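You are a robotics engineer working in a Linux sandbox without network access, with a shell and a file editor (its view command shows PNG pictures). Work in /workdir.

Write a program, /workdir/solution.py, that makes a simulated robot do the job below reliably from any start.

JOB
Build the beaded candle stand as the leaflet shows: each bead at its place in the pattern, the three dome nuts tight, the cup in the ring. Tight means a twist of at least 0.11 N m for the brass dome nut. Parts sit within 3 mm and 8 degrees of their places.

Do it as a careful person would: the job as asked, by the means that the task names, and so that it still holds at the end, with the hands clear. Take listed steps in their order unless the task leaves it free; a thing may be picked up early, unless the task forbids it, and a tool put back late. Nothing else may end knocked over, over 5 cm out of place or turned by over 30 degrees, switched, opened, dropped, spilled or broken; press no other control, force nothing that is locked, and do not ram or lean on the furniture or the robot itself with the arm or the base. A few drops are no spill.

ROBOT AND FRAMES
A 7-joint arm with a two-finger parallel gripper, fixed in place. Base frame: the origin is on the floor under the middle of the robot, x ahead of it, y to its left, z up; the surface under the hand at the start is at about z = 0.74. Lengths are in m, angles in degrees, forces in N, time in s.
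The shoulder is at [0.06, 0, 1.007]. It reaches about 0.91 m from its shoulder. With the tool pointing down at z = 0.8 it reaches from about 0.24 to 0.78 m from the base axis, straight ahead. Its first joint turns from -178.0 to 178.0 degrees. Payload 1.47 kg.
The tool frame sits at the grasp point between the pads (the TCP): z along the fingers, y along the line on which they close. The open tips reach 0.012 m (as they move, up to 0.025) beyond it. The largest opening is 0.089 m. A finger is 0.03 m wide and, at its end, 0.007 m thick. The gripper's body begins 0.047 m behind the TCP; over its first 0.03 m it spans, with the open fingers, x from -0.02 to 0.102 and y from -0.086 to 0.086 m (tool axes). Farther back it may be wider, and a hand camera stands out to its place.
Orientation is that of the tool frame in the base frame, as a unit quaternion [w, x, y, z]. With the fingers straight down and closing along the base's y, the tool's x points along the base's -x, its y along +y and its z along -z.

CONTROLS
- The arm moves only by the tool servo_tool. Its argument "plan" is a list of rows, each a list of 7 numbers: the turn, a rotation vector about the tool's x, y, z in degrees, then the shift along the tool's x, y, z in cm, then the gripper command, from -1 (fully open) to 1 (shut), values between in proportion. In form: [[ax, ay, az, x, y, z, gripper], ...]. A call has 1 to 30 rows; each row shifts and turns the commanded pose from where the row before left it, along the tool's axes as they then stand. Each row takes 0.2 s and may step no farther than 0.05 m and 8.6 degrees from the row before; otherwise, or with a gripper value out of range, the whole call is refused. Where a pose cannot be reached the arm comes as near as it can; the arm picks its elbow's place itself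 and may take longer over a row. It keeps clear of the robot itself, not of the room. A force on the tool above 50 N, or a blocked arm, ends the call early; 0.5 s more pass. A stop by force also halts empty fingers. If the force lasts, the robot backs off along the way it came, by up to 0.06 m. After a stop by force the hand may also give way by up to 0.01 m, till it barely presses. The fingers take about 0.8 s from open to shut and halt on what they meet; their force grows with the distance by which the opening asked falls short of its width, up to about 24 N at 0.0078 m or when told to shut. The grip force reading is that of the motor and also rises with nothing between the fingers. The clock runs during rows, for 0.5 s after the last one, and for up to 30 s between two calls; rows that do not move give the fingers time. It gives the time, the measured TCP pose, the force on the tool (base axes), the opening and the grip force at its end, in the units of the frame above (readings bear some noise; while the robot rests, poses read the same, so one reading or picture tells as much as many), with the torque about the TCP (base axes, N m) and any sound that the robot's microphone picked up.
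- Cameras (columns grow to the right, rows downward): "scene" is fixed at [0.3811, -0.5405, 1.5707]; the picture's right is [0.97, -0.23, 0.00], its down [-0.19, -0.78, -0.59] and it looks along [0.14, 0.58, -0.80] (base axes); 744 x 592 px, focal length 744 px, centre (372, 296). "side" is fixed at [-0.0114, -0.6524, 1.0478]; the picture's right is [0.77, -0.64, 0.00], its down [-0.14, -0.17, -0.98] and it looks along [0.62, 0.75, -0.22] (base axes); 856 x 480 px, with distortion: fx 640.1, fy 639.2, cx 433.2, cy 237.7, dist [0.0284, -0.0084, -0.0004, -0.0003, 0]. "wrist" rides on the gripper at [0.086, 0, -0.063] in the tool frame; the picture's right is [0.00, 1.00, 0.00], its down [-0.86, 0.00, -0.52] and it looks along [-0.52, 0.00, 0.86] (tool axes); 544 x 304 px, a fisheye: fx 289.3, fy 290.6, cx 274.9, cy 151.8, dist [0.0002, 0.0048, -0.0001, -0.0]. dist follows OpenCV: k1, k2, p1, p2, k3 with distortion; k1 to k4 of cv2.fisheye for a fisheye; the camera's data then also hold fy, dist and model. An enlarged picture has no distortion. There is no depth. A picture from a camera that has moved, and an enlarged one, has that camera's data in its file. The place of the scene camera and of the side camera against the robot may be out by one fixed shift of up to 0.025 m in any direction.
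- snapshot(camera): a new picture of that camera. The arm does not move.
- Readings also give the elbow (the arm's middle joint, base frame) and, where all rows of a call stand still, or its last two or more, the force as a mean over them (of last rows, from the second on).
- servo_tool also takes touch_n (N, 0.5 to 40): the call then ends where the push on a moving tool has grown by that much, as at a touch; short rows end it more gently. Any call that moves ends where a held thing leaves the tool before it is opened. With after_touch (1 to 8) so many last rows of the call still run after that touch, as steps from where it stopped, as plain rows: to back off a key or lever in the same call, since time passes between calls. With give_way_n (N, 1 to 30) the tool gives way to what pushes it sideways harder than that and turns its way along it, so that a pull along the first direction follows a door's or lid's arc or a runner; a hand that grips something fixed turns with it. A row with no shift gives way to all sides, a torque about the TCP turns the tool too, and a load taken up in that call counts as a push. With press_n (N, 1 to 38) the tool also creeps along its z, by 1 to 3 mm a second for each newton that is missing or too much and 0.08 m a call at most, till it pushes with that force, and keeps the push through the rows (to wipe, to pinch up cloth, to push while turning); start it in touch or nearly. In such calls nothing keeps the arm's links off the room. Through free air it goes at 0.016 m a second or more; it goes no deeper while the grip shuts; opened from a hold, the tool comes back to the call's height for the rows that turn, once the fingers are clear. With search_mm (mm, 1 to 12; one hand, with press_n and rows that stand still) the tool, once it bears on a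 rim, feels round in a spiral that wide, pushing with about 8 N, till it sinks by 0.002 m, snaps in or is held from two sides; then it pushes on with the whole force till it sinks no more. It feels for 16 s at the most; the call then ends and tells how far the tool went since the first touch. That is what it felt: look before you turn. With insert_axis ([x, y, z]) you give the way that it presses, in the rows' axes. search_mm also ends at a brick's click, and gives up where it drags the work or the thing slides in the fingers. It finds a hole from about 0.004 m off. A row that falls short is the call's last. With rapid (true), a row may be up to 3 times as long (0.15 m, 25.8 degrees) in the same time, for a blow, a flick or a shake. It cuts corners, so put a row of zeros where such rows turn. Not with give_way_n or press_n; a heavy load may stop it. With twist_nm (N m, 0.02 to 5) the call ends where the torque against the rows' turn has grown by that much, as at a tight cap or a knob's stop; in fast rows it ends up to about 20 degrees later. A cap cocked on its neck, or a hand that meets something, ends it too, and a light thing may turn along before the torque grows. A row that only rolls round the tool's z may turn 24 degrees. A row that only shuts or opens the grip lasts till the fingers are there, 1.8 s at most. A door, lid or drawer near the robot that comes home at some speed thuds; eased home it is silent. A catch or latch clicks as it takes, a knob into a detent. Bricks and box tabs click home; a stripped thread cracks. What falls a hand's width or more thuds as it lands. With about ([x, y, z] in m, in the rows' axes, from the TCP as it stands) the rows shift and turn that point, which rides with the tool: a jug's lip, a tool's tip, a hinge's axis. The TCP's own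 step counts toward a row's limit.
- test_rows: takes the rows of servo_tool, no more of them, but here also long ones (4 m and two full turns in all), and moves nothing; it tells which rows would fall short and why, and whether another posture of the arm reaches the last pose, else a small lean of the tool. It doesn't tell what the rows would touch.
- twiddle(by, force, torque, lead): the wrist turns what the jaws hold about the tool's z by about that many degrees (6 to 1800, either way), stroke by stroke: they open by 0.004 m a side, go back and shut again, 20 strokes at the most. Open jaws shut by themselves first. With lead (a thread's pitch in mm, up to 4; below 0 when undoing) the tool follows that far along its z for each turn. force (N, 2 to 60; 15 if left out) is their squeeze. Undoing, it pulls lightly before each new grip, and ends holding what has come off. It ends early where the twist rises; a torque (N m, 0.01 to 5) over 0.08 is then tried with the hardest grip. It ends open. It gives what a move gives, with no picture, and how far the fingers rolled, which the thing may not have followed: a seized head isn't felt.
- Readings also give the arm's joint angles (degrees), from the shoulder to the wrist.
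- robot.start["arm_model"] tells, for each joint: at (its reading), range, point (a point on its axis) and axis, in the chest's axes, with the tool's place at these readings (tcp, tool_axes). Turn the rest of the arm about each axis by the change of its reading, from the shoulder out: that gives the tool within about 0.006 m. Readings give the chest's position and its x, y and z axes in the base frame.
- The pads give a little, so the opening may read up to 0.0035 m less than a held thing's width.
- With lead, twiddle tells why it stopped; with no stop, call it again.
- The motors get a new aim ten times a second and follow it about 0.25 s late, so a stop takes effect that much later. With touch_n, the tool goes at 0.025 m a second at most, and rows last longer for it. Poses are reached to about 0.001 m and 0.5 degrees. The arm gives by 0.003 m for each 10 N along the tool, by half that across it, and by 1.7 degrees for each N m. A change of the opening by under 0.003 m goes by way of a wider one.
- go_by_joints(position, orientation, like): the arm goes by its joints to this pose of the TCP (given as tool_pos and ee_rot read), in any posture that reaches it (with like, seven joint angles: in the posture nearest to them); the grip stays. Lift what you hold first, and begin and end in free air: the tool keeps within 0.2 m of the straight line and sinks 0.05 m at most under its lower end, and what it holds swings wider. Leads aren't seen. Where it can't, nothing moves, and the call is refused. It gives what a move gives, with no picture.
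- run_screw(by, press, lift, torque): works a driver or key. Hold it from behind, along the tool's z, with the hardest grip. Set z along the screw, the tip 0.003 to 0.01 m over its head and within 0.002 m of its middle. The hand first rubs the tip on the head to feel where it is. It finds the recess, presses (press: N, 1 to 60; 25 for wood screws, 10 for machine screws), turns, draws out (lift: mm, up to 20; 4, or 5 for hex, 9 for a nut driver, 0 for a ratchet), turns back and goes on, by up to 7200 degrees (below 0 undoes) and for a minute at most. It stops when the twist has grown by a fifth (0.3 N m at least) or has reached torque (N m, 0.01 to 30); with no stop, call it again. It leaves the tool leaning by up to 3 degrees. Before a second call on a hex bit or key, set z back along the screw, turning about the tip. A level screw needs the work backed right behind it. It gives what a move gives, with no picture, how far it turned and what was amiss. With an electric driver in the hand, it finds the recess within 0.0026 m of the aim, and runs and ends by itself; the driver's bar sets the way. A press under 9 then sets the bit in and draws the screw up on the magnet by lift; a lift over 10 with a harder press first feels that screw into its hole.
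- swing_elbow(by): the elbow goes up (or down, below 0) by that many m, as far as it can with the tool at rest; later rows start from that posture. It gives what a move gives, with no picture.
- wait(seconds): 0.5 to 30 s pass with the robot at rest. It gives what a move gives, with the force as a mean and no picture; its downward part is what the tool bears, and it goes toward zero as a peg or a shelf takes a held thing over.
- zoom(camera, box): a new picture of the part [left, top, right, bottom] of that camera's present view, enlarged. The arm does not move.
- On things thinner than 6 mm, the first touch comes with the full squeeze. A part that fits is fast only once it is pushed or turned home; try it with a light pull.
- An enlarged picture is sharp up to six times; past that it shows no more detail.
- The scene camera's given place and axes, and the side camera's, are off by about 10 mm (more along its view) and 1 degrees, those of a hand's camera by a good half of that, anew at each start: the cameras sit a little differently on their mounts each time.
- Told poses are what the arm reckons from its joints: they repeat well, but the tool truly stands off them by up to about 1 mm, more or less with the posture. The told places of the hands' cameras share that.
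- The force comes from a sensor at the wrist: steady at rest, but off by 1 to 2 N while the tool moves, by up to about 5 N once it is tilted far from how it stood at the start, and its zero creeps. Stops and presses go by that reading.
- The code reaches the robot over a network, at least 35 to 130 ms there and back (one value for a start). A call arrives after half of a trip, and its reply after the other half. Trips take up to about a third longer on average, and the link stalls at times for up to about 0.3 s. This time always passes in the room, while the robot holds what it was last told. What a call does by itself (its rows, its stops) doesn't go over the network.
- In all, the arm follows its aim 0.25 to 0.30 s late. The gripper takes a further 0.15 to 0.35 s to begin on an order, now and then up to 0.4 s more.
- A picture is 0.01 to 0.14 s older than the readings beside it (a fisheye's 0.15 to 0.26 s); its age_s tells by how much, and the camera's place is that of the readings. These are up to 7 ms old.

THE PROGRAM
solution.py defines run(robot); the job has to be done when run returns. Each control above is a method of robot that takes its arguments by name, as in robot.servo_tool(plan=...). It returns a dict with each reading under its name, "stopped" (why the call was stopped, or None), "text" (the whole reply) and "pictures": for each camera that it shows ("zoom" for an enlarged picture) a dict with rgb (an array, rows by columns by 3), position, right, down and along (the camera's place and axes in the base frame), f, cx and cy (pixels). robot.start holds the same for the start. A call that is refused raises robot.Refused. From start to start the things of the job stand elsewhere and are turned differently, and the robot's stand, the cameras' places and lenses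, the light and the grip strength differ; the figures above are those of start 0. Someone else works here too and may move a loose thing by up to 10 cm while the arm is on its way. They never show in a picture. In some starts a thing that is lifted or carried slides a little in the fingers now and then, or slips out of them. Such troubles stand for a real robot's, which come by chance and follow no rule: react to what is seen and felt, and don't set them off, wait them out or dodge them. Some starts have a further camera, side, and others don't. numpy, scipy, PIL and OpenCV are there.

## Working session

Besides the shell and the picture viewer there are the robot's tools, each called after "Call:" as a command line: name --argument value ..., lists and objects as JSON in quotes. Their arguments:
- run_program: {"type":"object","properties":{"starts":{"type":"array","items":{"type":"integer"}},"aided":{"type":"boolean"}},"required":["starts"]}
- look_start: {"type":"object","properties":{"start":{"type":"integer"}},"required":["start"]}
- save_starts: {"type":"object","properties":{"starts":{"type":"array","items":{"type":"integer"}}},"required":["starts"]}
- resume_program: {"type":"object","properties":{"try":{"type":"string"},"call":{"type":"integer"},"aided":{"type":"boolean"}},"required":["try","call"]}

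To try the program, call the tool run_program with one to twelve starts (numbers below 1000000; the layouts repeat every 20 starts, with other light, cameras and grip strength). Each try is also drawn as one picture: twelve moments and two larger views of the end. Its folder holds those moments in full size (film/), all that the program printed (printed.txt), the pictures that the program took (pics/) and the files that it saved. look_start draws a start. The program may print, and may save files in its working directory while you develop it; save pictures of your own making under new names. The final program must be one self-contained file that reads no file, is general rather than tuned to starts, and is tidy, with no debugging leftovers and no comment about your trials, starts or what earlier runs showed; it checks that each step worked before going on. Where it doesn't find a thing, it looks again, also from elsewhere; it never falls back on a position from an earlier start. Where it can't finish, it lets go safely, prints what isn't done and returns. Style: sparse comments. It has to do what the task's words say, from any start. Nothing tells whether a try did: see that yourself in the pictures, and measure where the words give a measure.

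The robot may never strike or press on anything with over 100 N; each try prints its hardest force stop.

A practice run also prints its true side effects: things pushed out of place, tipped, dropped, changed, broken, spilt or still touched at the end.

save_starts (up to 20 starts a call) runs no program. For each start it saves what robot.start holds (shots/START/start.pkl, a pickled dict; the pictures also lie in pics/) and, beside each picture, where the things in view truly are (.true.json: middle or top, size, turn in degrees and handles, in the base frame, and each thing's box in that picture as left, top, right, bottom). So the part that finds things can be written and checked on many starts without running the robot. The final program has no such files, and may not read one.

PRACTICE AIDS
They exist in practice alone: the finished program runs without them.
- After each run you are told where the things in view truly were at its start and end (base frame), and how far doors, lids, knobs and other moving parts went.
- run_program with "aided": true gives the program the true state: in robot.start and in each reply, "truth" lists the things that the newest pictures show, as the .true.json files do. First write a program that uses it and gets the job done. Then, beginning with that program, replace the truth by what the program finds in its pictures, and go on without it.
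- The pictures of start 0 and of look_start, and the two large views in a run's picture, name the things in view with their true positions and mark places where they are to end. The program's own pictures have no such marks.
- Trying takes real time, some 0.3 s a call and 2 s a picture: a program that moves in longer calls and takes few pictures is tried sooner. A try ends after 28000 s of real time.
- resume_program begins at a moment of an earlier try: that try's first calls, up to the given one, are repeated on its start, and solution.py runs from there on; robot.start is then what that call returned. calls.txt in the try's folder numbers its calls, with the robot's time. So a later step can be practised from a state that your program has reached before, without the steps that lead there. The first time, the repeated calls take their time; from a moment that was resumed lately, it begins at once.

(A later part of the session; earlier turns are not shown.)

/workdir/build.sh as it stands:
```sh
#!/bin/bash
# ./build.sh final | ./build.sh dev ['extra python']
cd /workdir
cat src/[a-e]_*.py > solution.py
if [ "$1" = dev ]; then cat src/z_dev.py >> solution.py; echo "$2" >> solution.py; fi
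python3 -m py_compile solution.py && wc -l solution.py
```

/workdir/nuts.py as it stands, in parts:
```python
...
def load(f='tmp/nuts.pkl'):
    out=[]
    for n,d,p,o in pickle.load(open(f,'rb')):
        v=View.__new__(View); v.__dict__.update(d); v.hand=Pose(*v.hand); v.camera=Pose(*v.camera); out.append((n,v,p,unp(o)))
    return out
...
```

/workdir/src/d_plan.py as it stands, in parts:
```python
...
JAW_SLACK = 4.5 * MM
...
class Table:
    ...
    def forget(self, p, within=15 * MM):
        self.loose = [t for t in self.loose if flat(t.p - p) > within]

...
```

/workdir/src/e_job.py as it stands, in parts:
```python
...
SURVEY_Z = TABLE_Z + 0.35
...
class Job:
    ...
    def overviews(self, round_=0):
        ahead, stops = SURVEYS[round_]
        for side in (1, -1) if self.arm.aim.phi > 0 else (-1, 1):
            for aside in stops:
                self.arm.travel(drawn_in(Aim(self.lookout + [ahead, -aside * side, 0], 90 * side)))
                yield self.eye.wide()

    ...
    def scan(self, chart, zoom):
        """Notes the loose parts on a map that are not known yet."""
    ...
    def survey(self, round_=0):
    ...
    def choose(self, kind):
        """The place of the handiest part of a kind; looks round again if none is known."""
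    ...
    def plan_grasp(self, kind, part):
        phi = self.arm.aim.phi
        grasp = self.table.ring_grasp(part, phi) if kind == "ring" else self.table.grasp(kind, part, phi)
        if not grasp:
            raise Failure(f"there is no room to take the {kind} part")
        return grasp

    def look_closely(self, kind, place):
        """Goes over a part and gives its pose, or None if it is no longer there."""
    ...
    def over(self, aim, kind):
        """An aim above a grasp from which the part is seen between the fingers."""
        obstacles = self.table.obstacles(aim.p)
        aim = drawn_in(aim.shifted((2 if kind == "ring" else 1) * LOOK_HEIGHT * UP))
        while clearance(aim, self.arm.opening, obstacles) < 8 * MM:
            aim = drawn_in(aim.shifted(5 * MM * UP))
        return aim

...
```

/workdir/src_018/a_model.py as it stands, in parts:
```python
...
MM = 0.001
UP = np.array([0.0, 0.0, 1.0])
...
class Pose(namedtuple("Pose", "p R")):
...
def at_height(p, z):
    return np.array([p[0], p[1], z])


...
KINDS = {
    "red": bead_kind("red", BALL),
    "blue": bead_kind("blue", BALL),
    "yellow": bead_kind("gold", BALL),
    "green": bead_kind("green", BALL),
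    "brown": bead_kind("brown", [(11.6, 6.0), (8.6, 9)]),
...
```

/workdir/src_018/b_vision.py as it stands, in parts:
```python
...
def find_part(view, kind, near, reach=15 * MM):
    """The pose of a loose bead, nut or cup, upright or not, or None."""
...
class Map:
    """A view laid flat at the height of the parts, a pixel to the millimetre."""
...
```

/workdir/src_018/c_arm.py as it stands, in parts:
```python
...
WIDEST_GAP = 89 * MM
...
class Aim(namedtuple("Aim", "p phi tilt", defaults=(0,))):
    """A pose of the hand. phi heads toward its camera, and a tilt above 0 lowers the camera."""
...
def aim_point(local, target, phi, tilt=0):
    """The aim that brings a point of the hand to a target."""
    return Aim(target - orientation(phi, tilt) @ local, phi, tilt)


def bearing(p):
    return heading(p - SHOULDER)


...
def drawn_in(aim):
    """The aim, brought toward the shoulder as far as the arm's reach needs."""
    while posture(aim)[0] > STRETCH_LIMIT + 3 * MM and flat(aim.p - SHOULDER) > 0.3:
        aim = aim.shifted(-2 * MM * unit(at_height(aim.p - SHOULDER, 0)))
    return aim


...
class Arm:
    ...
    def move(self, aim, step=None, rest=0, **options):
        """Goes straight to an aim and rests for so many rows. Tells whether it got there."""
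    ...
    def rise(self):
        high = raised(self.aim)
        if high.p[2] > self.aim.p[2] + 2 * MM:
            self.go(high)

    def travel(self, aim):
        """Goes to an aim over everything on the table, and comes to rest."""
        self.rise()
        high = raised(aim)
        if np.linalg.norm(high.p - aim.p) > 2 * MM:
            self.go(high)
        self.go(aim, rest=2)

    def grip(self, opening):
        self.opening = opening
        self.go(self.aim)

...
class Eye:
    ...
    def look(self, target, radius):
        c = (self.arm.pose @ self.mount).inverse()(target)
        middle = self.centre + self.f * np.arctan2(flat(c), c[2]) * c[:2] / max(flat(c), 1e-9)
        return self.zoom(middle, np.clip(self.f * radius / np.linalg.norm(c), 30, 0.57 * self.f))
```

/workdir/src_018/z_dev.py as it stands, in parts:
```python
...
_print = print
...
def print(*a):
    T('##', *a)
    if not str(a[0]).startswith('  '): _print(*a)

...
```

```bash
cd /workdir && cat src/c_arm.py src/d_plan.py
```

```text
# ---------------------------------------------------------------- arm and hand camera

SHOULDER = np.array([0.06, 0.0, 1.007])
UPPER_ARM, FOREARM, FOREARM_KINK = 0.2977, 0.3512, np.radians(12.7)
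WRIST_OFFSET, WRIST_TO_TCP = 0.076, 0.247
STRETCH_LIMIT, ROLL_LIMIT, LEAST_BEND = 0.632, 160, 18
WIDEST_GAP = 89 * MM
TRAVEL_Z = TABLE_Z + ROD_TOP + 65 * MM


class Aim(namedtuple("Aim", "p phi tilt", defaults=(0,))):
    """A pose of the hand. phi heads toward its camera, and a tilt above 0 lowers the camera."""

    @property
    def pose(self):
        return Pose(np.asarray(self.p, float), orientation(self.phi, self.tilt))

    def shifted(self, by):
        return self._replace(p=self.p + by)


def orientation(phi, tilt=0):
    return turn("z", phi) @ turn("y", tilt) * [1, -1, -1]


def aim_point(local, target, phi, tilt=0):
    """The aim that brings a point of the hand to a target."""
    return Aim(target - orientation(phi, tilt) @ local, phi, tilt)


def bearing(p):
    return heading(p - SHOULDER)


def headings(p, step=10, through=0):
    """The hand's headings that the wrist allows over a place, in steps through the given one."""
    options = through + step * np.arange(-540 // step, 540 // step + 1)
    return options[np.abs(options - bearing(p)) <= ROLL_LIMIT]


def finger_reach(gap):
    return 25 * MM - 13 * MM * ((gap - 14 * MM) / (75 * MM)) ** 2


def posture(aim):
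    """With the elbow up: the distance from shoulder to wrist, the wrist's bend and its roll."""
    p, R = aim.pose
    hinge = np.cross(UP, unit(at_height(p - SHOULDER, 0)))
    for _ in range(3):
        outward = np.cross(R[:, 2], hinge)
        wrist = p - WRIST_TO_TCP * R[:, 2] - WRIST_OFFSET * outward - SHOULDER
        stretch = np.linalg.norm(wrist)
        cosine = (stretch ** 2 + FOREARM ** 2 - UPPER_ARM ** 2) / (2 * stretch * FOREARM)
        dip = np.arccos(min(cosine, 1)) + FOREARM_KINK - np.arcsin(wrist[2] / stretch)
        forearm = np.cos(dip) * unit(at_height(wrist, 0)) - np.sin(dip) * UP
        hinge = unit(np.cross(forearm, R[:, 2]))
    return stretch, np.degrees(np.arccos(forearm @ R[:, 2])), -heading(outward @ R)


def reachable(aim):
    stretch, bend, roll = posture(aim)
    plain = bearing(aim.p) - aim.phi
    extra = wrap(roll - plain)
    return (0.15 < stretch < STRETCH_LIMIT and bend > LEAST_BEND
            and abs(extra) < 70 and abs(plain + extra) <= ROLL_LIMIT + 1)


def drawn_in(aim):
    """The aim, brought toward the shoulder as far as the arm's reach needs."""
    while posture(aim)[0] > STRETCH_LIMIT + 3 * MM and flat(aim.p - SHOULDER) > 0.3:
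        aim = aim.shifted(-2 * MM * unit(at_height(aim.p - SHOULDER, 0)))
    return aim


def raised(aim, z=TRAVEL_Z):
    return drawn_in(aim._replace(p=at_height(aim.p, max(aim.p[2], z))))


class Arm:
    def __init__(self, robot):
        self.robot = robot
        self.opening = WIDEST_GAP
        self.sync(robot.start)

    @property
    def pose(self):
        w, x, y, z = self.reply["ee_rot"]
        return Pose(np.array(self.reply["tool_pos"]), Rotation.from_quat([x, y, z, w]).as_matrix())

    @property
    def gap(self):
        return self.reply["finger_gap"]

    def sync(self, reply):
        """Goes on from the measured pose, as the robot does after a stop."""
        self.reply = reply
        self.commanded = p, R = self.pose
        plain = bearing(p) - reply["joint angles"][6]
        self.aim = Aim(p, plain + wrap(heading(R[:, 0]) - plain), -np.degrees(np.arcsin(R[2, 0])))

    def move(self, aim, step=None, rest=0, **options):
        """Goes straight to an aim and rests for so many rows. Tells whether it got there."""
        start = self.aim
        step = step or (40 * MM if self.opening else 25 * MM)
        swing = np.hypot(aim.phi - start.phi, aim.tilt - start.tilt)
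        count = int(max(np.linalg.norm(aim.p - start.p) / step, swing / 7.5)) + 1
        grip = 1 - 2 * self.opening / WIDEST_GAP
        rows, path = [], []
        for share in np.arange(1, count + 1) / count:
            goal = drawn_in(Aim(*(a + share * (b - a) for a, b in zip(start, aim)))).pose
            change = self.commanded.inverse() @ goal
            row = np.r_[np.degrees(rotation_vector(change.R)), 100 * change.p, grip].round(2)
            self.commanded = self.commanded @ Pose(row[3:6] / 100, rotation(np.radians(row[:3])))
            rows.append(row.tolist())
            path.append(goal.p)
        rows += [[0.0] * 6 + rows[-1][6:]] * rest
        path += path[-1:] * rest
        for first in range(0, len(rows), 30):
            self.reply = self.robot.servo_tool(plan=rows[first:first + 30], **options)
            if self.reply["stopped"] or np.linalg.norm(self.pose.p - path[first:first + 30][-1]) > 6 * MM:
                self.sync(self.reply)
                return False
        self.aim = drawn_in(aim)
        return np.linalg.norm(self.aim.p - aim.p) < MM

    def go(self, aim, **options):
        if not self.move(aim, **options):
            raise Failure(f"the arm did not get there ({self.reply['stopped'] or 'out of reach'})")
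        # Rows are relative, so the reckoned pose is kept near the measured one.
        error = self.commanded.inverse() @ self.pose
        self.commanded = self.commanded @ Pose(0.4 * error.p, rotation(0.3 * rotation_vector(error.R)))

    def rise(self):
        high = raised(self.aim)
        if high.p[2] > self.aim.p[2] + 2 * MM:
            self.go(high)

    def travel(self, aim):
        """Goes to an aim over everything on the table, and comes to rest."""
        self.rise()
        high = raised(aim)
        if np.linalg.norm(high.p - aim.p) > 2 * MM:
            self.go(high)
        self.go(aim, rest=2)

    def grip(self, opening):
        self.opening = opening
        self.go(self.aim)

    def twisted(self):
        """The elbow wanders as the arm works, until a joint would come to its end."""
        return abs(self.reply["joint angles"][2]) > 35

    def reset_posture(self, aim):
        self.move(raised(self.aim, aim.p[2]))
        x, y, z, w = Rotation.from_matrix(aim.pose.R).as_quat().tolist()
        self.sync(self.robot.go_by_joints(position=aim.p.tolist(), orientation=[w, x, y, z],
                                          like=[0, -10, 0, 105, 0, 85, -aim.phi]))


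def camera_pose(picture):
    axes = np.array([picture["right"], picture["down"], picture["along"]]).T
    return Pose(np.array(picture["position"]), Rotation.from_matrix(axes).as_matrix())


class Eye:
    def __init__(self, robot, arm):
        self.robot, self.arm = robot, arm
        picture = robot.snapshot(camera="wrist")["pictures"]["wrist"]
        self.f, self.centre = picture["f"], np.array([picture["cx"], picture["cy"]])
        self.size = np.array(picture["rgb"].shape[1::-1])
        self.told = self.mount = arm.pose.inverse() @ camera_pose(picture)
        self.gain = np.ones(3)

    def zoom(self, middle, half):
        half = np.minimum(half, self.size / 2)
        middle = np.clip(middle, half, self.size - half)
        box = np.r_[middle - half, middle + half].round().astype(int).tolist()
        picture = self.robot.zoom(camera="wrist", box=box)["pictures"]["zoom"]
        # The camera's axes are told with more digits than the tool's.
        hand = Pose(self.arm.pose.p, camera_pose(picture).R @ self.told.R.T)
        return View(picture, hand, self.mount, self.gain)

    def wide(self):
        return self.zoom(self.centre, 0.57 * self.f)

    def look(self, target, radius):
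        c = (self.arm.pose @ self.mount).inverse()(target)
        middle = self.centre + self.f * np.arctan2(flat(c), c[2]) * c[:2] / max(flat(c), 1e-9)
        return self.zoom(middle, np.clip(self.f * radius / np.linalg.norm(c), 30, 0.57 * self.f))


# ---------------------------------------------------------------- room for the hand

FINGER_HALF_WIDTH = 16 * MM
JAW_SLACK = 4.5 * MM
TIP_MARGIN, LEAST_DEPTH = 2.2 * MM, 3.2 * MM
UPRIGHT = 12
SIDE_ROOM = 0.2

Grasp = namedtuple("Grasp", "aim width")


def hand_boxes(gap):
    """The hand as boxes in mm: least and most x, least and most |y|, height over the tips."""
    g = gap / MM / 2
    return MM * np.array([
        [-16, 16, g, g + 7, 0, 45],
        [-8, 8, g, g + 14, 8, 45],
        [-19, 19, g, g + 19, 36, 60],
        [-20, 20, g, g + 38, 50, 72],
        [-20, 20, g, min(g + 56, 88), 58, 110],
        [-28, 60, -1, 54, 70, 110],
        [60, 120, -1, 30, 76, 150],
        [-62, 60, -1, 54, 100, 350],
        [-125, 125, -1, 125, 210, 350]])


def clearance(aim, gap, points):
    x, y, z = aim.pose.inverse()(points).T
    local = np.array([x, np.abs(y), finger_reach(gap) - z])
    boxes = hand_boxes(gap)[:, :, None]
    outside = np.maximum(boxes[:, ::2] - local, local - boxes[:, 1::2])
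    return (np.linalg.norm(np.maximum(outside, 0), axis=1) + np.minimum(outside.max(1), 0)).min()


def line(a, b, step):
    return np.linspace(a, b, int(np.linalg.norm(np.subtract(b, a)) / step) + 2)


class Table:
    """What is known of the things on the table."""

    def __init__(self):
        self.stand = None
        self.trays = []
        self.loose = []
        self.fitted = []

    def floor(self, p):
        if flat(p - self.stand.p) < BASE_RADIUS:
            return TABLE_Z + BASE_HEIGHT
        on_tray = any((np.abs(pose.inverse()(p)[:2]) < half).all() for pose, half in self.trays)
        return FELT_Z if on_tray else TABLE_Z

    def forget(self, p, within=15 * MM):
        self.loose = [t for t in self.loose if flat(t.p - p) > within]

    def note(self, kind, p):
        self.forget(p)
        self.loose.append(Thing(kind, p))

    def bounds(self):
        """The least and the most x and y of the trays and the stand."""
        corners = [pose(np.c_[half * [[1, 1], [1, -1], [-1, 1], [-1, -1]], np.zeros(4)])
                   for pose, half in self.trays]
        corners = np.concatenate(corners + [self.stand(circle(2 * BASE_RADIUS))])
        return corners.min(0), corners.max(0)

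    def remoteness(self, p):
        """How far a place is beside or behind the trays, where leaflets and other kits are."""
        low, high = self.bounds()
        return max(p[0] - high[0], min(max(low[1] - p[1], p[1] - high[1]), p[0] - low[0] + 0.05), 0)

    def trespass(self, aim, gap):
        """A cost for reaching toward the leaflet behind the trays, or what stands beside them."""
        corners = hand_boxes(gap)[:, [[0, 3, 4], [1, 3, 4], [0, 3, 5], [1, 3, 5]]]
        corners = np.hstack([corners * [1, 1, -1], corners * [1, -1, -1]]) + finger_reach(gap) * UP
        x, y, h = np.moveaxis(aim.pose(corners) - TABLE_Z * UP, 2, 0)
        low, high = self.bounds()
        aside = np.maximum(low[1] - y, y - high[1])
        if aside[:-1].max() > SIDE_ROOM:
            return np.inf
        behind = (x - high[0] - 12 * MM - 0.55 * h).max()
        beside = (aside - 40 * MM - 0.2 * h).max()
        return (4 * max(behind, 0) + 0.15 * max(beside, 0)) / MM

    def cheapest(self, options, gap, obstacles):
        """Of (cost, aim) pairs, the aim that is best once the room for the hand is counted in."""
        best, least = None, np.inf
        for cost, aim in sorted(options, key=lambda option: option[0]):
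            if cost >= least:
                break
            room = clearance(aim, gap, obstacles) / MM if reachable(aim) else -1
            if room > 0:
                cost += 40 * ramp(room, 3.5, 0) + 4 * ramp(room, 12, 3.5) + self.trespass(aim, gap)
                if cost < least:
                    best, least = aim, cost
        return best

    def obstacles(self, around, skip=True):
        """Points on everything near a place; with skip, not on the part that lies there."""
        points = [self.stand(lathe([(75, 10), (75, 19)], 120))]
        column = lathe([(12, z) for z in np.linspace(25, ROD_TOP / MM + 12, 12)], 10)
        points += [self.stand(rod + column) for rod in RODS]
        for kind, p in self.fitted:
            if kind == "ring":
                heights = np.linspace(BASE_HEIGHT, p[2] + KINDS[kind].half, 8)
                points += [self.stand(circle(KINDS[kind].radius + 2 * MM, z, 90)) for z in heights]
        for pose, half in self.trays:
            for size in (half, half + 5 * MM):
                corners = np.c_[size * [[1, 1], [1, -1], [-1, -1], [-1, 1]], np.zeros(4)]
                points += [pose(line(corners[i - 1], corners[i], 4 * MM)) for i in range(4)]
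        for kind, p in self.loose:
            if kind == "ring":
                battens = [line([-0.076, y, -0.004], [0.076, y, -0.004], 4 * MM)
                           for y in (-0.046, -0.038, 0.038, 0.046)]
                points.append(p + np.concatenate(battens))
            if not (skip and flat(p - around) < 12 * MM):
                r, h = KINDS[kind].radius / MM, KINDS[kind].half / MM
                rounded = [(r, -4), (r, 5), (8, h + 1), (0, h + 2)]
                points.append(p + lathe(rounded if r < 15 else [(r, 0), (r, h)], int(2 * r)))
        points = np.concatenate(points)
        return points[flat(points - around) < 0.45]

    def grasp(self, kind, part, phi_now):
        """The best way to take a bead, a nut or the cup, or None."""
        k = KINDS[kind]
        width = 2 * k.radius
        upright = lean(part.R) < UPRIGHT
        height = lowest_point(kind, part.R) - TIP_MARGIN
        options = []
        for tilt in range(-40, 26, 5):
            sine, cosine = np.sin(np.radians(tilt)), np.cos(np.radians(tilt))
            for phi in headings(part.p, through=0 if upright else heading(part.R[:, 2])):
                cost = 0.01 * abs(phi - phi_now) + 0.15 * abs(tilt)
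                if upright:
                    cost += 12 * (tilt != 0)
                else:
                    cost += 0.6 * righting_tilt(kind, part.R[:, 2] @ orientation(phi, tilt))[1]
                for shift in np.array([0, 4, -4, 8, -8]) * MM:
                    deepest = (height - FINGER_HALF_WIDTH * abs(sine) + shift * sine) / cosine
                    for depth in min(k.depth, deepest) - np.array([0, 3.4]) * MM:
                        if depth >= min(LEAST_DEPTH, k.depth):
                            local = [shift, 0, finger_reach(width) - depth]
                            options.append((cost + (0.8 * abs(shift) + 2 * (k.depth - depth)) / MM,
                                            aim_point(local, part.p, phi, tilt)))
        aim = self.cheapest(options, width + 2 * JAW_SLACK, self.obstacles(part.p))
        return aim and Grasp(aim, width)

    def ring_grasp(self, ring, phi_now):
        """One finger goes into the ring's bore, the other outside its rim."""
        k = KINDS["ring"]
        inner = np.sqrt(RING_BORE ** 2 - (15 * MM) ** 2)
        width = k.radius - inner
        options = []
        for phi in headings(ring.p):
            for side in (1, -1):
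                for depth in np.minimum([7 * MM, 3 * MM], ring.p[2] - self.floor(ring.p) - 1.5 * MM):
                    local = [0, side * (k.radius + inner) / 2, finger_reach(width) - depth]
                    aim = aim_point(local, ring.p, phi)
                    from_hole = abs(wrap(heading(aim.p - ring.p) - heading(ring.R[:, 0]), 120))
                    swing = wrap(heading(self.stand.R[:, 0]) - heading(ring.R[:, 0]), 120)
                    if reachable(aim_point(local, self.stand.p + ROD_TOP * UP, phi + swing)):
                        options.append((0.002 * abs(phi - phi_now) - 0.1 * from_hole - depth / MM, aim))
        aim = self.cheapest(options, width + 2 * JAW_SLACK, self.obstacles(ring.p))
        return aim and Grasp(aim, width)

    def put_down(self, kind, held, hand, gap):
        """An aim that sets the held part on a free spot of the table, as upright as may be."""
        tilt = righting_tilt(kind, held.R[:, 2])[0]
        down = -orientation(0, tilt)[2]
        tips = FINGER_HALF_WIDTH * abs(down[0]) + finger_reach(gap) * down[2] - held.p @ down
        height = max(lowest_point(kind, orientation(0, tilt) @ held.R) + 0.5 * MM, tips + TIP_MARGIN)
        obstacles = self.obstacles(np.array([0.5, 0.0, TABLE_Z]), skip=False)
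        options = []
        for x in np.arange(0.38, 0.56, 0.02):
            for y in np.arange(-0.24, 0.25, 0.02):
                spot = np.array([x, y, TABLE_Z + height])
                room = flat(obstacles - spot).min()
                if room > KINDS[kind].radius + 0.03 and self.floor(spot) == TABLE_Z:
                    cost = 10 * flat(spot - hand.p) - 200 * min(room, 0.075)
                    options += [(cost + 0.01 * abs(phi - hand.phi), aim_point(held.p, spot, phi, tilt))
                                for phi in headings(spot, 20)]
        return self.cheapest(options, gap + 2 * JAW_SLACK, obstacles)


def righting_tilt(kind, axis):
    """The hand's tilt that best stands up a part with this axis in the hand, and the lean left."""
    tilts = np.arange(-52, 26)
    up = -axis[0] * np.sin(np.radians(tilts)) - axis[2] * np.cos(np.radians(tilts))
    up = np.abs(up) if kind in BEADS else up
    return tilts[up.argmax()], np.degrees(np.arccos(min(up.max(), 1)))
```

```bash
cd /workdir && cat src/e_job.py; cat src/z_dev.py; cat rl.py
```

```text
# ---------------------------------------------------------------- the job

SURVEY_Z = TABLE_Z + 0.35
# Rounds of looks, counted from the middle of the work: how far ahead, and how far to either side.
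SURVEYS = ((-0.06, (0, 0.235)), (-0.17, (-0.1, 0.12, 0.33)), (0.01, (-0.05, 0.15, 0.34)))
HOME = Aim(np.array([0.55, 0.0, TRAVEL_Z + 0.06]), 0)
LOOK_HEIGHT, LOOK_GAP = 55 * MM, 50 * MM
PAD_CREEP = 0.8 * MM
HOVER = 17 * MM
PALM = 41 * MM
TOUCH_N = 4.0
PLAY = 2.5 * MM
ROD_NAMES = ("front right", "front left", "back")
BEAD_HEIGHT = 18 * MM
RING_SEAT = BASE_HEIGHT + len(PATTERN) * BEAD_HEIGHT
RING_TOP = RING_SEAT + 2 * KINDS["ring"].half
RING_PLACE = (RING_SEAT + KINDS["ring"].half) * UP
CUP_PLACE = (RING_TOP - CUP_FOOT + KINDS["cup"].half) * UP
PITCH, TIGHT = 0.8, 0.145
SEARCH = [turn("z", angle) @ [radius * MM, 0, 0]
          for radius in (0.9, 1.8) for angle in (180, 0, 120, 300, 60, 240)]


class Job:
    def __init__(self, robot):
        self.robot = robot
        self.arm = Arm(robot)
        self.eye = Eye(robot, self.arm)
        self.table = Table()
        self.kind = self.held = None
        self.retrying = False
        self.lookout = np.array([0.61, 0.0, SURVEY_Z])

    # ---- looking

    def overviews(self, round_=0):
        ahead, stops = SURVEYS[round_]
        for side in (1, -1) if self.arm.aim.phi > 0 else (-1, 1):
            for aside in stops:
                self.arm.travel(drawn_in(Aim(self.lookout + [ahead, -aside * side, 0], 90 * side)))
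                yield self.eye.wide()

    def balance_colours(self, view):
        view.adjust(self.eye.mount, np.ones(3))
        chart = Map(view)
        gain = TABLE_COLOUR / np.median(chart.rgb[chart.valid & (Map.GRID[..., 0] < 0.48)], 0)
        self.eye.gain = gain / gain[1]
        view.adjust(self.eye.mount, self.eye.gain)

    def first_sight_of_stand(self):
        for view in self.overviews():
            self.balance_colours(view)
            for kind, p in Map(view).things():
                if kind == "base":
                    close = self.eye.look(p + 0.04 * UP, 0.12)
                    pose = find_bare_stand(close, at_height(p, TABLE_Z))
                    if pose:
                        return close, pose
        raise Failure("the base is not in sight")

    def calibrate(self):
        """Finds the stand and, by looking at it from all round, how the hand camera sits."""
        self.arm.reset_posture(Aim(np.array([0.5, 0.0, SURVEY_Z]), 90))
        self.eye.mount = self.eye.told
        sights = [self.first_sight_of_stand()]
        middle = sights[0][1].p
        for phi, side in ((130, 0.03), (45, -0.03), (-45, 0.03), (-130, -0.03)):
            self.arm.travel(aim_point([0, side, 0], at_height(middle, TRAVEL_Z), phi))
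            view = self.eye.wide()
            pose = find_bare_stand(view, middle)
            if pose:
                sights.append((view, pose))
        if len(sights) < 4:
            raise Failure("the rods could not be made out")
        mount, stand, error = solve_mount(*zip(*sights), self.eye.told)
        if error > 1.5 * MM:
            raise Failure("the views of the stand disagree")
        self.eye.mount, self.table.stand = mount, stand
        self.lookout = at_height(stand.p, SURVEY_Z)

    def locate_stand(self):
        """Measures again where the stand is, for it slides at a light push."""
        table, phi = self.table, 90 if self.arm.aim.phi > 0 else -90
        for phi, from_afar in ((phi, False), (phi, True), (-phi, True)):
            pose = table.stand
            if from_afar:
                self.arm.travel(drawn_in(aim_point([-0.1, 0, 0], at_height(pose.p, SURVEY_Z), phi)))
                pose = find_stand(self.eye.wide(), table.fitted, pose, 0.12) or pose
            self.arm.travel(aim_point([-0.02, 0, 0], at_height(pose.p, TRAVEL_Z + 0.02), phi))
            pose = find_stand(self.eye.wide(), table.fitted, pose, 12 * MM)
            if pose:
                table.stand = pose
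                return
        raise Failure("the stand could not be made out")

    def seen_at(self, kind, place, play=PLAY):
        """The pose of a part that is at a place of the stand, within some play in height, or None."""
        phi_now = self.arm.aim.phi
        sides = sorted(headings(self.table.stand.p, 60, phi_now), key=lambda a: abs(a - phi_now))
        for count, phi in enumerate(sides[:4]):
            if count == 1:
                self.locate_stand()
            due = self.table.stand @ Pose(place, np.eye(3))
            z = max(TRAVEL_Z, due.p[2] + 1.6 * KINDS[kind].radius)
            self.arm.travel(aim_point([-0.02, 0, 0], at_height(due.p, z), phi))
            pose = find_fitted(self.eye.look(due.p, 1.3 * KINDS[kind].radius + 0.015), kind, due)
            if pose and flat(pose.p - due.p) < 3 * MM and abs(pose.p[2] - due.p[2]) < play:
                return pose
        return None

    def identify(self, view, kind, near):
        """The kind and pose of a part that rests near a place, or None."""
        lift = 10 * MM if kind == "ring" else 0
        near = view.along_ray(near, self.table.floor(near) + KINDS[kind].half + lift)
        if kind == "ring":
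            pose = find_ring(view, near)
            return pose and (kind, pose)
        for name in {"yellow": ("yellow", "nut"), "nut": ("nut", "yellow")}.get(kind, (kind,)):
            pose = find_part(view, name, near, 1.1 * KINDS[name].radius)
            if pose:
                rest = view.along_ray(pose.p, self.table.floor(pose.p) + lowest_point(name, pose.R))
                if np.linalg.norm(rest - pose.p) < 0.07 * np.linalg.norm(rest - view.camera.p):
                    return name, Pose(rest, pose.R)
        return None

    def scan(self, chart, zoom):
        """Notes the loose parts on a map that are not known yet."""
        view = close = chart.view
        for kind, p in chart.things():
            known = [self.table.stand(t.p) for t in self.table.fitted] + [t.p for t in self.table.loose]
            if (kind == "base" or p[0] > self.table.bounds()[1][0] + 0.04
                    or any(flat(view.along_ray(p, q[2]) - q) < 12 * MM for q in known)):
                continue
            margin = KINDS[kind].radius + 12 * MM
            if zoom and (close is view or not close.contains(close.project(p), margin * close.scale(p))):
                close = self.eye.look(p, margin + 0.04)
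            part = self.identify(close, kind, p)
            if part:
                self.table.note(part[0], part[1].p)

    def survey(self, round_=0):
        self.arm.rise()
        self.arm.opening = WIDEST_GAP
        self.table.loose = []
        if not self.table.trays:
            self.table.trays = find_trays([Map(view) for view in self.overviews()])
        for view in self.overviews(round_):
            self.scan(Map(view), zoom=True)

    def choose(self, kind):
        """The place of the handiest part of a kind; looks round again if none is known."""
        for round_ in range(len(SURVEYS) + 1):
            places = [t.p for t in self.table.loose if t.kind == kind]
            if places:
                return min(places, key=lambda p: flat(p - SHOULDER) + 3 * self.table.remoteness(p))
            if round_ < len(SURVEYS):
                self.survey(round_)
        raise Failure(f"no {kind} part is in sight")

    # ---- taking parts

    def plan_grasp(self, kind, part):
        phi = self.arm.aim.phi
        grasp = self.table.ring_grasp(part, phi) if kind == "ring" else self.table.grasp(kind, part, phi)
        if not grasp:
            raise Failure(f"there is no room to take the {kind} part")
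        return grasp

    def look_closely(self, kind, place):
        """Goes over a part and gives its pose, or None if it is no longer there."""
        grasp = self.plan_grasp(kind, Pose(place, np.eye(3)))
        self.arm.rise()
        self.arm.opening = max(grasp.width + 2 * JAW_SLACK, LOOK_GAP)
        self.arm.travel(self.over(grasp.aim, kind))
        view = self.eye.look(place, KINDS[kind].radius + 0.04)
        part = self.identify(view, kind, place)
        self.table.forget(place)
        if part:
            self.table.note(part[0], part[1].p)
        self.scan(Map(view), zoom=False)
        return part[1] if part and part[0] == kind else None

    def over(self, aim, kind):
        """An aim above a grasp from which the part is seen between the fingers."""
        obstacles = self.table.obstacles(aim.p)
        aim = drawn_in(aim.shifted((2 if kind == "ring" else 1) * LOOK_HEIGHT * UP))
        while clearance(aim, self.arm.opening, obstacles) < 8 * MM:
            aim = drawn_in(aim.shifted(5 * MM * UP))
        return aim

    def pick(self, kind):
        """One try at lifting a part; tells whether the hand has it."""
        part = self.look_closely(kind, self.choose(kind))
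        if not part:
            return False
        aim, width = self.plan_grasp(kind, part)
        arm, above = self.arm, self.over(aim, kind)
        arm.opening = width + 2 * JAW_SLACK
        if abs(aim.phi - arm.aim.phi) + abs(aim.tilt - arm.aim.tilt) > 20:
            arm.travel(above)
        else:
            arm.go(above, rest=1)
        if arm.move(aim, rest=1, touch_n=TOUCH_N):
            self.kind, self.held = kind, arm.pose.inverse() @ part
            arm.grip(0)
            if -4.5 * MM < arm.gap - width < 1.5 * MM:
                self.table.forget(part.p)
                if kind != "ring":
                    self.held.p[1] = 0
                if kind == "nut":
                    self.held.p[2] -= PAD_CREEP
                arm.go(above, step=20 * MM)
                return True
            self.release()
        self.table.forget(part.p)
        arm.go(above, step=20 * MM)
        return False

    def holding(self):
        return self.kind is not None and self.arm.gap > 6 * MM

    def well_held(self):
        """Whether the part is upright in the hand, and a nut also on the wrist's axis."""
        return lean(-self.held.R) < UPRIGHT and (self.kind != "nut" or abs(self.held.p[0]) < 2 * MM)

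    def check_hold(self):
        if not self.holding():
            raise Failure("the part slipped out of the fingers")

    def carry(self, aim):
        self.arm.travel(aim)
        self.check_hold()

    def insert(self, aim, depth, enough):
        """From over an aim, feels the way down by a depth, and to the sides where it meets a rim."""
        arm = self.arm
        arm.go(aim.shifted(4 * MM * UP), step=4 * MM, rest=1)
        centre, deepest = aim, -np.inf
        for offset in SEARCH:
            for force in (TOUCH_N, 1.5 * TOUCH_N):
                goal = arm.aim._replace(p=at_height(arm.aim.p, aim.p[2] - depth))
                arm.move(goal, step=min(4 * MM, depth / 6), touch_n=force)
                self.check_hold()
                reached = aim.p[2] - arm.pose.p[2]
                if reached > min(depth - 4 * MM, 2 * enough):
                    break
            if reached > enough:
                return
            if reached > deepest + 0.5 * MM:
                centre, deepest = aim._replace(p=arm.pose.p), reached
            arm.move(centre.shifted(aim.pose.R @ offset + 2.5 * MM * UP), step=MM, rest=1)
        raise Failure(f"the {self.kind} part did not go in")

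    def release(self):
        self.arm.grip(min(self.arm.gap + 2 * JAW_SLACK + MM, WIDEST_GAP))
        self.kind = self.held = None

    def put_down(self):
        """Sets what the hand holds on a free spot of the table."""
        aim = self.table.put_down(self.kind, self.held, self.arm.aim, self.arm.gap)
        if not aim:
            raise Failure("there is no free spot on the table")
        self.carry(aim.shifted(25 * MM * UP))
        self.arm.move(aim, step=3 * MM, touch_n=TOUCH_N)
        self.table.note(self.kind, (self.arm.pose @ self.held).p)
        self.release()
        self.arm.go(self.arm.aim.shifted(30 * MM * UP), step=10 * MM)

    def fetch(self, kind):
        """Gets a part upright into the upright hand, by way of the table where need be."""
        for _ in range(8):
            if self.pick(kind):
                if self.arm.aim.tilt == 0 and self.well_held():
                    return
                self.put_down()
        raise Failure(f"the {kind} part could not be taken")

    # ---- building

    def on_rod(self, rod, height):
        return self.table.stand(RODS[rod] + height * UP)

    def rod_headings(self, rod):
        """Headings from which no other rod is behind this one, the clearest background first."""
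        tip = self.on_rod(rod, ROD_TOP)

        def clutter(phi):
            behind = tip - turn("z", phi) @ [0.11, 0, 0]
            room = [flat(t.p - behind) - KINDS[t.kind].radius for t in self.table.loose]
            return abs(phi) / 6000 - min(room + [0.05])

        return sorted(headings(tip, 60, heading(self.table.stand.R[:, 0])), key=clutter)

    def gauge(self, view):
        """Measures how the held part sits in the fingers. Tells whether it was made out."""
        gap = self.arm.gap if self.kind == "ring" else 2 * KINDS[self.kind].radius
        held = find_held(view, self.kind, self.held, gap)
        if held:
            self.held = held
            if not self.well_held():
                raise Failure("the part has shifted in the fingers")
        return bool(held)

    def underside_to(self, target, phi):
        tilt = righting_tilt(self.kind, self.held.R[:, 2])[0]
        underside = self.held(-KINDS[self.kind].half * UP)
        return aim_point(underside, target, phi, tilt if abs(tilt) > 3 else 0)

    def line_up(self, rod, covered):
        """Brings the held part over a rod. Gives the aim at which it is level with the tip."""
        for count in range(4):
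            if count == 1:
                self.locate_stand()
            phi = self.rod_headings(rod)[max(count - 1, 0)]
            tip = self.on_rod(rod, ROD_TOP)
            self.carry(self.underside_to(tip + HOVER * UP, phi))
            view = self.eye.look(tip + 12 * MM * UP, 30 * MM)
            tip = find_tip(view, tip, ROD_TOP - covered)
            if self.gauge(view) and tip is not None:
                return self.underside_to(tip, phi)
        raise Failure("the part and the rod's tip could not be made out")

    def thread_bead(self, kind, rod, covered):
        self.fetch(kind)
        aim = self.line_up(rod, covered)
        self.insert(aim, min(ROD_TOP - covered - MM, self.held.p[2] + BEAD_HEIGHT / 2 + PALM), 7 * MM)
        self.release()

    def ring_over_rods(self, height):
        ring = self.arm.aim.pose @ self.held
        swing = wrap(heading(self.table.stand.R[:, 0]) - heading(ring.R[:, 0]), 120)
        return self.underside_to(self.table.stand(height * UP), self.arm.aim.phi + swing)

    def set_ring(self):
        self.locate_stand()
        self.fetch("ring")
        self.carry(self.ring_over_rods(ROD_TOP + HOVER))
        if not self.gauge(self.eye.look((self.arm.pose @ self.held).p, 0.1)):
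            raise Failure("the ring could not be made out in the hand")
        self.insert(self.ring_over_rods(ROD_TOP), ROD_TOP - RING_SEAT - MM, 7 * MM)
        self.release()

    def set_cup(self):
        self.locate_stand()
        ring = self.seen_at("ring", RING_PLACE)
        if not ring:
            raise Failure("the ring could not be made out")
        bore = at_height(ring.p, TABLE_Z + RING_TOP)
        self.fetch("cup")
        for phi in sorted(headings(bore, 60, heading(self.table.stand.R[:, 1])), key=abs)[:3]:
            self.carry(self.underside_to(bore + 30 * MM * UP, phi))
            if self.gauge(self.eye.look((self.arm.pose @ self.held).p, 0.05)):
                self.insert(self.underside_to(bore, phi), CUP_FOOT + MM, CUP_FOOT - 3 * MM)
                self.release()
                return
        raise Failure("the cup could not be made out in the hand")

    def fit(self, kind, place, mount):
        """Mounts a part, unless a try that broke off has left it there, and sees that it sits."""
        play = 2 * PLAY if kind in BEADS else PLAY
        if not (self.retrying and self.seen_at(kind, place, play)):
            mount()
            if not self.seen_at(kind, place, play):
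                raise Failure("the part is not at its place")
        self.table.fitted.append(Thing(kind, place))

    def twiddle(self, **options):
        reply = self.robot.twiddle(**options)
        self.arm.sync(reply)
        self.arm.opening = self.arm.gap
        self.kind = self.held = None
        return reply

    def fit_nut(self, rod):
        place = RODS[rod] + (RING_TOP + KINDS["nut"].half) * UP
        self.locate_stand()
        nut = self.retrying and self.seen_at("nut", place + PLAY * UP, 2 * PLAY)
        if nut:
            self.arm.opening = 2 * (KINDS["nut"].radius + JAW_SLACK)
            local = (finger_reach(2 * KINDS["nut"].radius) - KINDS["nut"].depth + MM) * UP
            aim = aim_point(local, nut.p, self.rod_headings(rod)[0])
            self.arm.travel(aim.shifted(25 * MM * UP))
            self.arm.go(aim, touch_n=TOUCH_N)
        else:
            self.fetch("nut")
            self.insert(self.line_up(rod, RING_TOP), 5.8 * MM, 1.8 * MM)
        for _ in range(4):
            stopped = self.twiddle(by=1080, lead=PITCH, torque=TIGHT)["stopped"]
            if stopped:
                break
        if "torque asked for" not in (stopped or ""):
            raise Failure(f"the nut did not get tight ({stopped})")
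        if not self.seen_at("nut", place):
            raise Failure("the nut is not down on the ring")
        self.table.fitted.append(Thing("nut", place))

    def steps(self):
        yield "finding the stand", self.calibrate
        yield "finding the parts", self.survey
        for level, colours in enumerate(PATTERN):
            covered = BASE_HEIGHT + level * BEAD_HEIGHT
            for rod, colour in enumerate(colours):
                place = RODS[rod] + (covered + BEAD_HEIGHT / 2) * UP
                yield (f"{colour} bead on the {ROD_NAMES[rod]} rod",
                       partial(self.fit, colour, place, partial(self.thread_bead, colour, rod, covered)))
        yield "ring", partial(self.fit, "ring", RING_PLACE, self.set_ring)
        for rod, name in enumerate(ROD_NAMES):
            yield f"dome nut on the {name} rod", partial(self.fit_nut, rod)
        yield "cup", partial(self.fit, "cup", CUP_PLACE, self.set_cup)

    def recover(self):
        """Gets the hand empty and over everything."""
        arm = self.arm
        if self.holding() and arm.aim.p[2] < TRAVEL_Z - 2 * MM:
            if not arm.move(raised(arm.aim), touch_n=1.5 * TOUCH_N):
                self.release()
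        arm.rise()
        if self.holding():
            self.put_down()
        elif self.kind:
            self.table.loose = []
        self.kind = self.held = None
        if arm.twisted():
            arm.reset_posture(HOME)

    def attempt(self, name, step):
        for count in range(5):
            self.retrying = count > 0
            try:
                self.recover()
                step()
                return True
            except (Failure, self.robot.Refused) as trouble:
                print(f"{name}: {trouble}")
        return False

    def withdraw(self):
        self.arm.go(raised(self.arm.aim, SURVEY_Z))


def run(robot):
    job = Job(robot)
    steps = list(job.steps())
    while steps and job.attempt(*steps[0]):
        steps.pop(0)
    job.attempt("withdrawing", job.withdraw)
    print("Not done: " + "; ".join(name for name, _ in steps) if steps else "The stand is built.")


# ---- DEV HOOKS
import pickle, traceback, sys
np.set_printoptions(suppress=True, linewidth=200, precision=4)
RESUME = None
STOP = 99
AFTER = None
_LOG = []
_trace = open('trace.txt', 'w')
_print = print
def T(*a):
    _print(*a, file=_trace); _trace.flush()
def print(*a):
    T('##', *a)
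    if not str(a[0]).startswith('  '): _print(*a)

class Proxy:
    def __init__(s, r, n=0):
        s._r = r; s.n = n; s.start = r.start; s.Refused = r.Refused; s.truth = None
    def __getattr__(s, name):
        f = getattr(s._r, name)
        def call(**kw):
            s.n += 1
            out = f(**kw)
            if out.get('truth'): s.truth = out['truth']
            if name in ('zoom', 'snapshot'): return out
            w, x, y, z = out['ee_rot']; R = Rotation.from_quat([x, y, z, w]).as_matrix()
            T(s.n, name, len(kw.get('plan', [])), {k: v for k, v in kw.items() if k != 'plan'} or '', 't', out['clock'], out['tool_pos'], 'phi %.1f tilt %.1f' % (heading(R[:, 0]), -np.degrees(np.arcsin(R[2, 0]))),
              'F', out['ft_force'], 'M', out['ft_torque'], 'gap', out['finger_gap'], out['finger_force'], 'j3,7', out['joint angles'][2], out['joint angles'][6], out['stopped'] or '',
              {k: v for k, v in out.items() if k not in ('stopped', 'clock', 'tool_pos', 'ee_rot', 'ft_force', 'ft_torque', 'finger_gap', 'finger_force', 'joint angles', 'elbow', 'chest position', 'chest axes', 'text', 'pictures', 'truth') and not k.startswith('joints allow')} or '')
            if 'sound' in out['text'] or 'heard' in out['text']: T('   TEXT', out['text'][-200:])
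            return out
        return call

def _plain(x):
    if isinstance(x, Pose): return ('Pose', x.p.copy(), x.R.copy())
    if isinstance(x, View): return ('View', x.n, _plain(x.hand), _plain(x.hand.inverse() @ x.camera), x.gain_)
    if isinstance(x, (list, tuple)): return [_plain(y) for y in x]
    return None if callable(x) else x
def _show(x):
    if isinstance(x, Pose): return f'{x.p} lean {lean(x.R):.1f} to {heading(x.R[:,2]):.0f} yaw {heading(x.R[:,0]):.1f}'
    if isinstance(x, View): return f'pic{x.n}'
    if isinstance(x, (list, tuple)): return '(' + ', '.join(_show(y) for y in x) + ')'
    return '' if callable(x) else str(x)
_last = [None]
_fs = fit_shape
def fit_shape(*a, **k):
    _last[0] = _fs(*a, **k); return _last[0]
_fp = fit_part
def fit_part(*a, **k):
    _last[0] = _fp(*a, **k)
    if sys._getframe(1).f_code.co_name == 'sits': T('   sits', _show(a[:3]), '->', _show(_last[0])); _LOG.append(('sits', _plain(a), _plain(_last[0])))
    return _last[0]
def _spy(name):
    f = globals()[name]
    def g(*a, **k):
        out = f(*a, **k)
        T('  ', name, _show(a[:3]) if name not in ('solve_mount', 'find_stand') else '', '->', _show(out), _last[0].support.round(2)); _LOG.append((name, _plain(a), _plain(out)))
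        return out
    globals()[name] = g
for _n in [n for n in list(globals()) if n.startswith('find_') and n not in ('find_edges', 'find_trays')] + ['solve_mount']: _spy(_n)
_adj = View.adjust
def _adjust(s, mount, gain): s.gain_ = np.array(gain); _adj(s, mount, gain)
View.adjust = _adjust
_z = Eye.zoom
def _zoom(s, *a):
    v = _z(s, *a); v.n = s.robot.n; _LOG.append(('view', [_plain(v)], s.robot.truth)); return v
Eye.zoom = _zoom

def _unplain(x):
    if isinstance(x, tuple) and x[0] == 'Pose': return Pose(x[1], x[2])
    return [_unplain(y) for y in x] if isinstance(x, list) else x

_att = Job.attempt
_CK = {}
def _attempt(s, name, step):
    i = [n for n, _ in s.steps()].index(name) if name in [n for n, _ in s.steps()] else 98
    if RESUME and i < RESUME[1]: return True
    if RESUME and i == RESUME[1]:
        c = pickle.load(open(f'/workdir/runs/{RESUME[0]}/ck.pkl', 'rb'))[i]
        for k, v in c['table'].items(): setattr(s.table, k, _unplain(v))
        s.table.loose = [Thing(*t) for t in s.table.loose]; s.table.fitted = [Thing(*t) for t in s.table.fitted]
        s.eye.told, s.eye.mount, s.eye.gain = _unplain(c['eye']); s.arm.opening = c['opening']
    _CK[i] = dict(call=s.robot.n, table={k: _plain(v) for k, v in vars(s.table).items()}, eye=_plain([s.eye.told, s.eye.mount, s.eye.gain]), opening=s.arm.opening)
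    pickle.dump(_CK, open('ck.pkl', 'wb'))
    if STOP <= i < 98: return True
    T('== step', i, name, 'call', s.robot.n)
    ok = _att(s, name, step)
    if i == 1: T('loose', sorted((t.kind, t.p.round(3).tolist()) for t in s.table.loose), _show(s.table.trays))
    return ok
Job.attempt = _attempt
_init = Job.__init__
_JOB = []
def _jinit(s, robot): _init(s, robot); _JOB.append(s)
Job.__init__ = _jinit

_run = run
def run(robot):
    n = pickle.load(open(f'/workdir/runs/{RESUME[0]}/ck.pkl', 'rb'))[RESUME[1]]['call'] if RESUME else 0
    px = Proxy(robot, n)
    try:
        _run(px)
        s = _JOB[0]
        _CK[len(list(s.steps()))] = dict(call=s.robot.n, table={k: _plain(v) for k, v in vars(s.table).items()}, eye=_plain([s.eye.told, s.eye.mount, s.eye.gain]), opening=s.arm.opening)
        pickle.dump(_CK, open('ck.pkl', 'wb'))
        if AFTER: AFTER(s)
    except Exception:
        print(traceback.format_exc()[-1500:])
    finally:
        pickle.dump(_LOG, open('log.pkl', 'wb')); _trace.close()
# run-log helper
from off import *
def unp(x):
    if isinstance(x,tuple) and x[0]=='Pose': return Pose(x[1],x[2])
    return [unp(y) for y in x] if isinstance(x,list) else x
class Run:
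    def __init__(s,name):
        s.d=glob.glob(f'/workdir/runs/{name}*')[0] if not glob.glob(f'/workdir/runs/{name}') else f'/workdir/runs/{name}'; s.L=pickle.load(open(s.d+'/log.pkl','rb'))
        F=sorted(glob.glob(s.d+'/pics/*_zoom.png'),key=lambda f:int(f.split('/')[-1].split('_')[0]))
        V=[l for l in s.L if l[0]=='view']; F=F[-len(V):]
        if len(F)!=len(V): print('pic count mismatch',len(F),len(V))
        s.f={l[1][0][1]:f for l,f in zip(V,F)}; s.v={l[1][0][1]:l[1][0] for l in V}; s.truth={l[1][0][1]:l[2] for l in V}
    def view(s,x):
        if isinstance(x,int): x=s.v[x]
        f=s.f[x[1]]; j=json.load(open(f[:-3]+'json')); j['rgb']=cv2.imread(f)[:,:,::-1]
        v=View(j,unp(x[2]),unp(x[3]),x[4]); v.n=x[1]; return v
    def calls(s,name,kind=None):
        for l in s.L:
            if l[0]==name and (kind is None or l[1][1] in kind): yield [s.view(l[1][0])]+unp(l[1][1:]),unp(l[2])
def label(im,t):
    cv2.putText(im,str(t),(5,30),0,1,(0,0,0),5); cv2.putText(im,str(t),(5,30),0,1,(255,255,255),2); return im
```

```bash
cd /workdir && cat > tmp/x6.py <<'EOF'
RESUME=("018_start36",18)
STOP=18
def AFTER(s):
    a=s.arm; s.lookout=at_height(s.table.stand.p,SURVEY_Z)
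    for kind,xy,z,phi,tl in (('nut',(.48,.2),.80,90,-50),('nut',(.47,.05),.79,90,-50),('nut',(.66,.2),.84,90,-50)):
      try:
        place=s.choose(kind); s.look_closely(kind,place); place=s.choose(kind)
        part=Pose(place,np.eye(3)); aim,w=s.plan_grasp(kind,part); a.opening=w+2*JAW_SLACK
        a.travel(s.over(aim,kind)); a.move(aim,touch_n=4); a.grip(0); s.table.forget(place)
        a.travel(Aim(np.r_[xy,z],phi,tl)); a.grip(WIDEST_GAP); s.robot.wait(seconds=8)
        a.rise()
      except Failure as e: _print('fail',e)
    s.survey(0)
    for v in s.overviews(1): s.scan(Map(v),True)
    _print(s.table.loose)
    tr={}
    for l in _LOG:
        if l[0]=='view' and l[2]:
            for t in l[2]:
                if 'nut' in t['name']: tr[t['name']]=t
    _print(tr)
    for t in tr.values():
        p=np.array(t.get('middle') or t.get('top')); kind='nut'
        if p[2]<.73 or p[0]>.75 or p[0]<.33: continue
        try:
            for phi in range(-135,136,45):
                aim=Aim(p+18*MM*UP,phi+round(bearing(p)))
                a.opening=.05; a.travel(s.over(aim,kind)); v=s.eye.look(p,KINDS[kind].radius+.04); o=find_part(v,kind,p,1.1*KINDS[kind].radius)
            for phi in range(-135,136,90):
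                a.opening=.089; a.travel(drawn_in(aim_point([-.08,0,0],at_height(p,SURVEY_Z),phi))); v=s.eye.look(p,KINDS[kind].radius+.052); o=find_part(v,kind,p,1.1*KINDS[kind].radius)
        except Failure as e: _print('fail',e)
EOF
./build.sh dev "$(cat tmp/x6.py)"; python3 -c "
import json,glob
f=glob.glob('shots/0/pics/*true.json')[0]; print([t for t in json.load(open(f)) if 'nut' in str(t)][:2] if isinstance(json.load(open(f)),list) else str(json.load(open(f)))[:800])"
```

```text
1599 solution.py
{'time_s': 0.0, 'things': [{'name': 'brown wooden bead', 'centre': [0.79, 0.128, 0.757], 'size': [0.023, 0.023, 0.018], 'yaw': -90.0, 'tilt': 0, 'foot_top_z': [0.748, 0.766], 'box': [162, 254, 176, 267]}, {'name': 'brown wooden bead', 'centre': [0.49, 0.112, 0.749], 'size': [0.023, 0.023, 0.018], 'yaw': -55.0, 'tilt': 0, 'foot_top_z': [0.74, 0.758], 'box': [110, 114, 127, 132]}, {'name': 'brown wooden bead', 'centre': [0.682, 0.17, 0.757], 'size': [0.023, 0.023, 0.018], 'yaw': -179.0, 'tilt': 0, 'foot_top_z': [0.748, 0.766], 'box': [169, 218, 184, 232]}, {'name': 'red round bead', 'centre': [0.632, 0.102, 0.757], 'size': [0.023, 0.023, 0.018], 'yaw': 127.0, 'tilt': 0, 'foot_top_z': [0.748, 0.766], 'box': [127, 194, 141, 205]}, {'name': 'yellow round bead', 'centre': [0.434, 0.11, 0.749], '
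```

Call:
resume_program --try "018_start36" --call 395 --aided true

```text
start 36: the program ran to its end; ended at 743 s after 81 calls; force stops 0; side effects: none; picture: runs/020_start36/film.png
truly, at the start (base frame, m): brown wooden bead middle [0.79, 0.128, 0.757], turned -90.0 degrees; brown wooden bead middle [0.492, 0.169, 0.749], turned -127.0 degrees; brown wooden bead middle [0.682, 0.185, 0.757], turned -90.0 degrees; red round bead middle [0.628, 0.128, 0.757], turned -90.0 degrees; yellow round bead middle [0.419, 0.183, 0.749], turned 118.0 degrees; blue round bead middle [0.579, 0.247, 0.757], turned -179.0 degrees; blue round bead middle [0.736, 0.242, 0.757], turned -90.0 degrees; red round bead middle [0.78, 0.188, 0.757], turned 178.0 degrees; yellow round bead middle [0.475, 0.07, 0.749], turned -113.0 degrees; yellow round bead middle [0.622, 0.193, 0.757], turned -104.0 degrees; blue round bead middle [0.778, 0.316, 0.749], turned 14.0 degrees; red round bead middle [0.736, 0.128, 0.757], turned -90.0 degrees; white faceted bead middle [0.682, 0.128, 0.757], turned -90.0 degrees; white faceted bead middle [0.736, 0.185, 0.757], turned -90.0 degrees; white faceted bead middle [0.682, 0.242, 0.757], turned -90.0 degrees; wooden top ring middle [0.742, -0.22, 0.762], turned -90.0 degrees
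truly, at the end (base frame, m): brown wooden bead middle [0.631, -0.065, 0.768], turned 144.0 degrees; brown wooden bead middle [0.631, 0.025, 0.768], turned -35.0 degrees; yellow round bead middle [0.63, 0.025, 0.786], turned -178.0 degrees; blue round bead middle [0.631, -0.064, 0.786], turned -90.0 degrees; red round bead middle [0.632, -0.065, 0.822], turned 178.0 degrees; yellow round bead middle [0.631, -0.065, 0.804], turned -114.0 degrees; blue round bead middle [0.631, 0.025, 0.822], turned 94.0 degrees; red round bead middle [0.631, 0.025, 0.804], turned 36.0 degrees; white faceted bead middle [0.632, -0.066, 0.84], turned -160.0 degrees; wooden top ring middle [0.658, -0.02, 0.853], turned -90.0 degrees; brass candle cup middle [0.601, -0.186, 0.765], turned 147.0 degrees; brass dome nut middle [0.471, 0.079, 0.749], turned -106.0 degrees; brass dome nut middle [0.66, 0.224, 0.757], turned 146.0 degrees; brass dome nut middle [0.481, 0.24, 0.749], turned 170.0 degrees; notched loom post middle [0.577, -0.409, 0.794], turned -90.0 degrees; notched loom post middle [0.642, -0.409, 0.794], turned -90.0 degrees
The stand is built.
[Thing(kind='cup', p=array([ 0.6011, -0.1863,  0.7651])), Thing(kind='green', p=array([ 0.6324, -0.2749,  0.757 ])), Thing(kind='nut', p=array([0.4709, 0.0798, 0.749 ])), Thing(kind='nut', p=array([0.4808, 0.2398, 0.749 ])), Thing(kind='nut', p=array([0.6614, 0.2242, 0.757 ]))]
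{'brass dome nut': {'name': 'brass dome nut', 'centre': [0.481, 0.24, 0.749], 'size': [0.021, 0.021, 0.018], 'yaw': 170.0, 'tilt': 0, 'foot_top_z': [0.74, 0.758]}}
Traceback (most recent call last):
  File "solution.py", line 1564, in run
    if AFTER: AFTER(s)
              ~~~~~^^^
  File "solution.py", line 1592, in AFTER
    if p[2]<.73 or p[0]>.75 or p[0]<.33: continue
       ~^^^
IndexError: too many indices for array: array is 0-dimensional, but 1 were indexed
```

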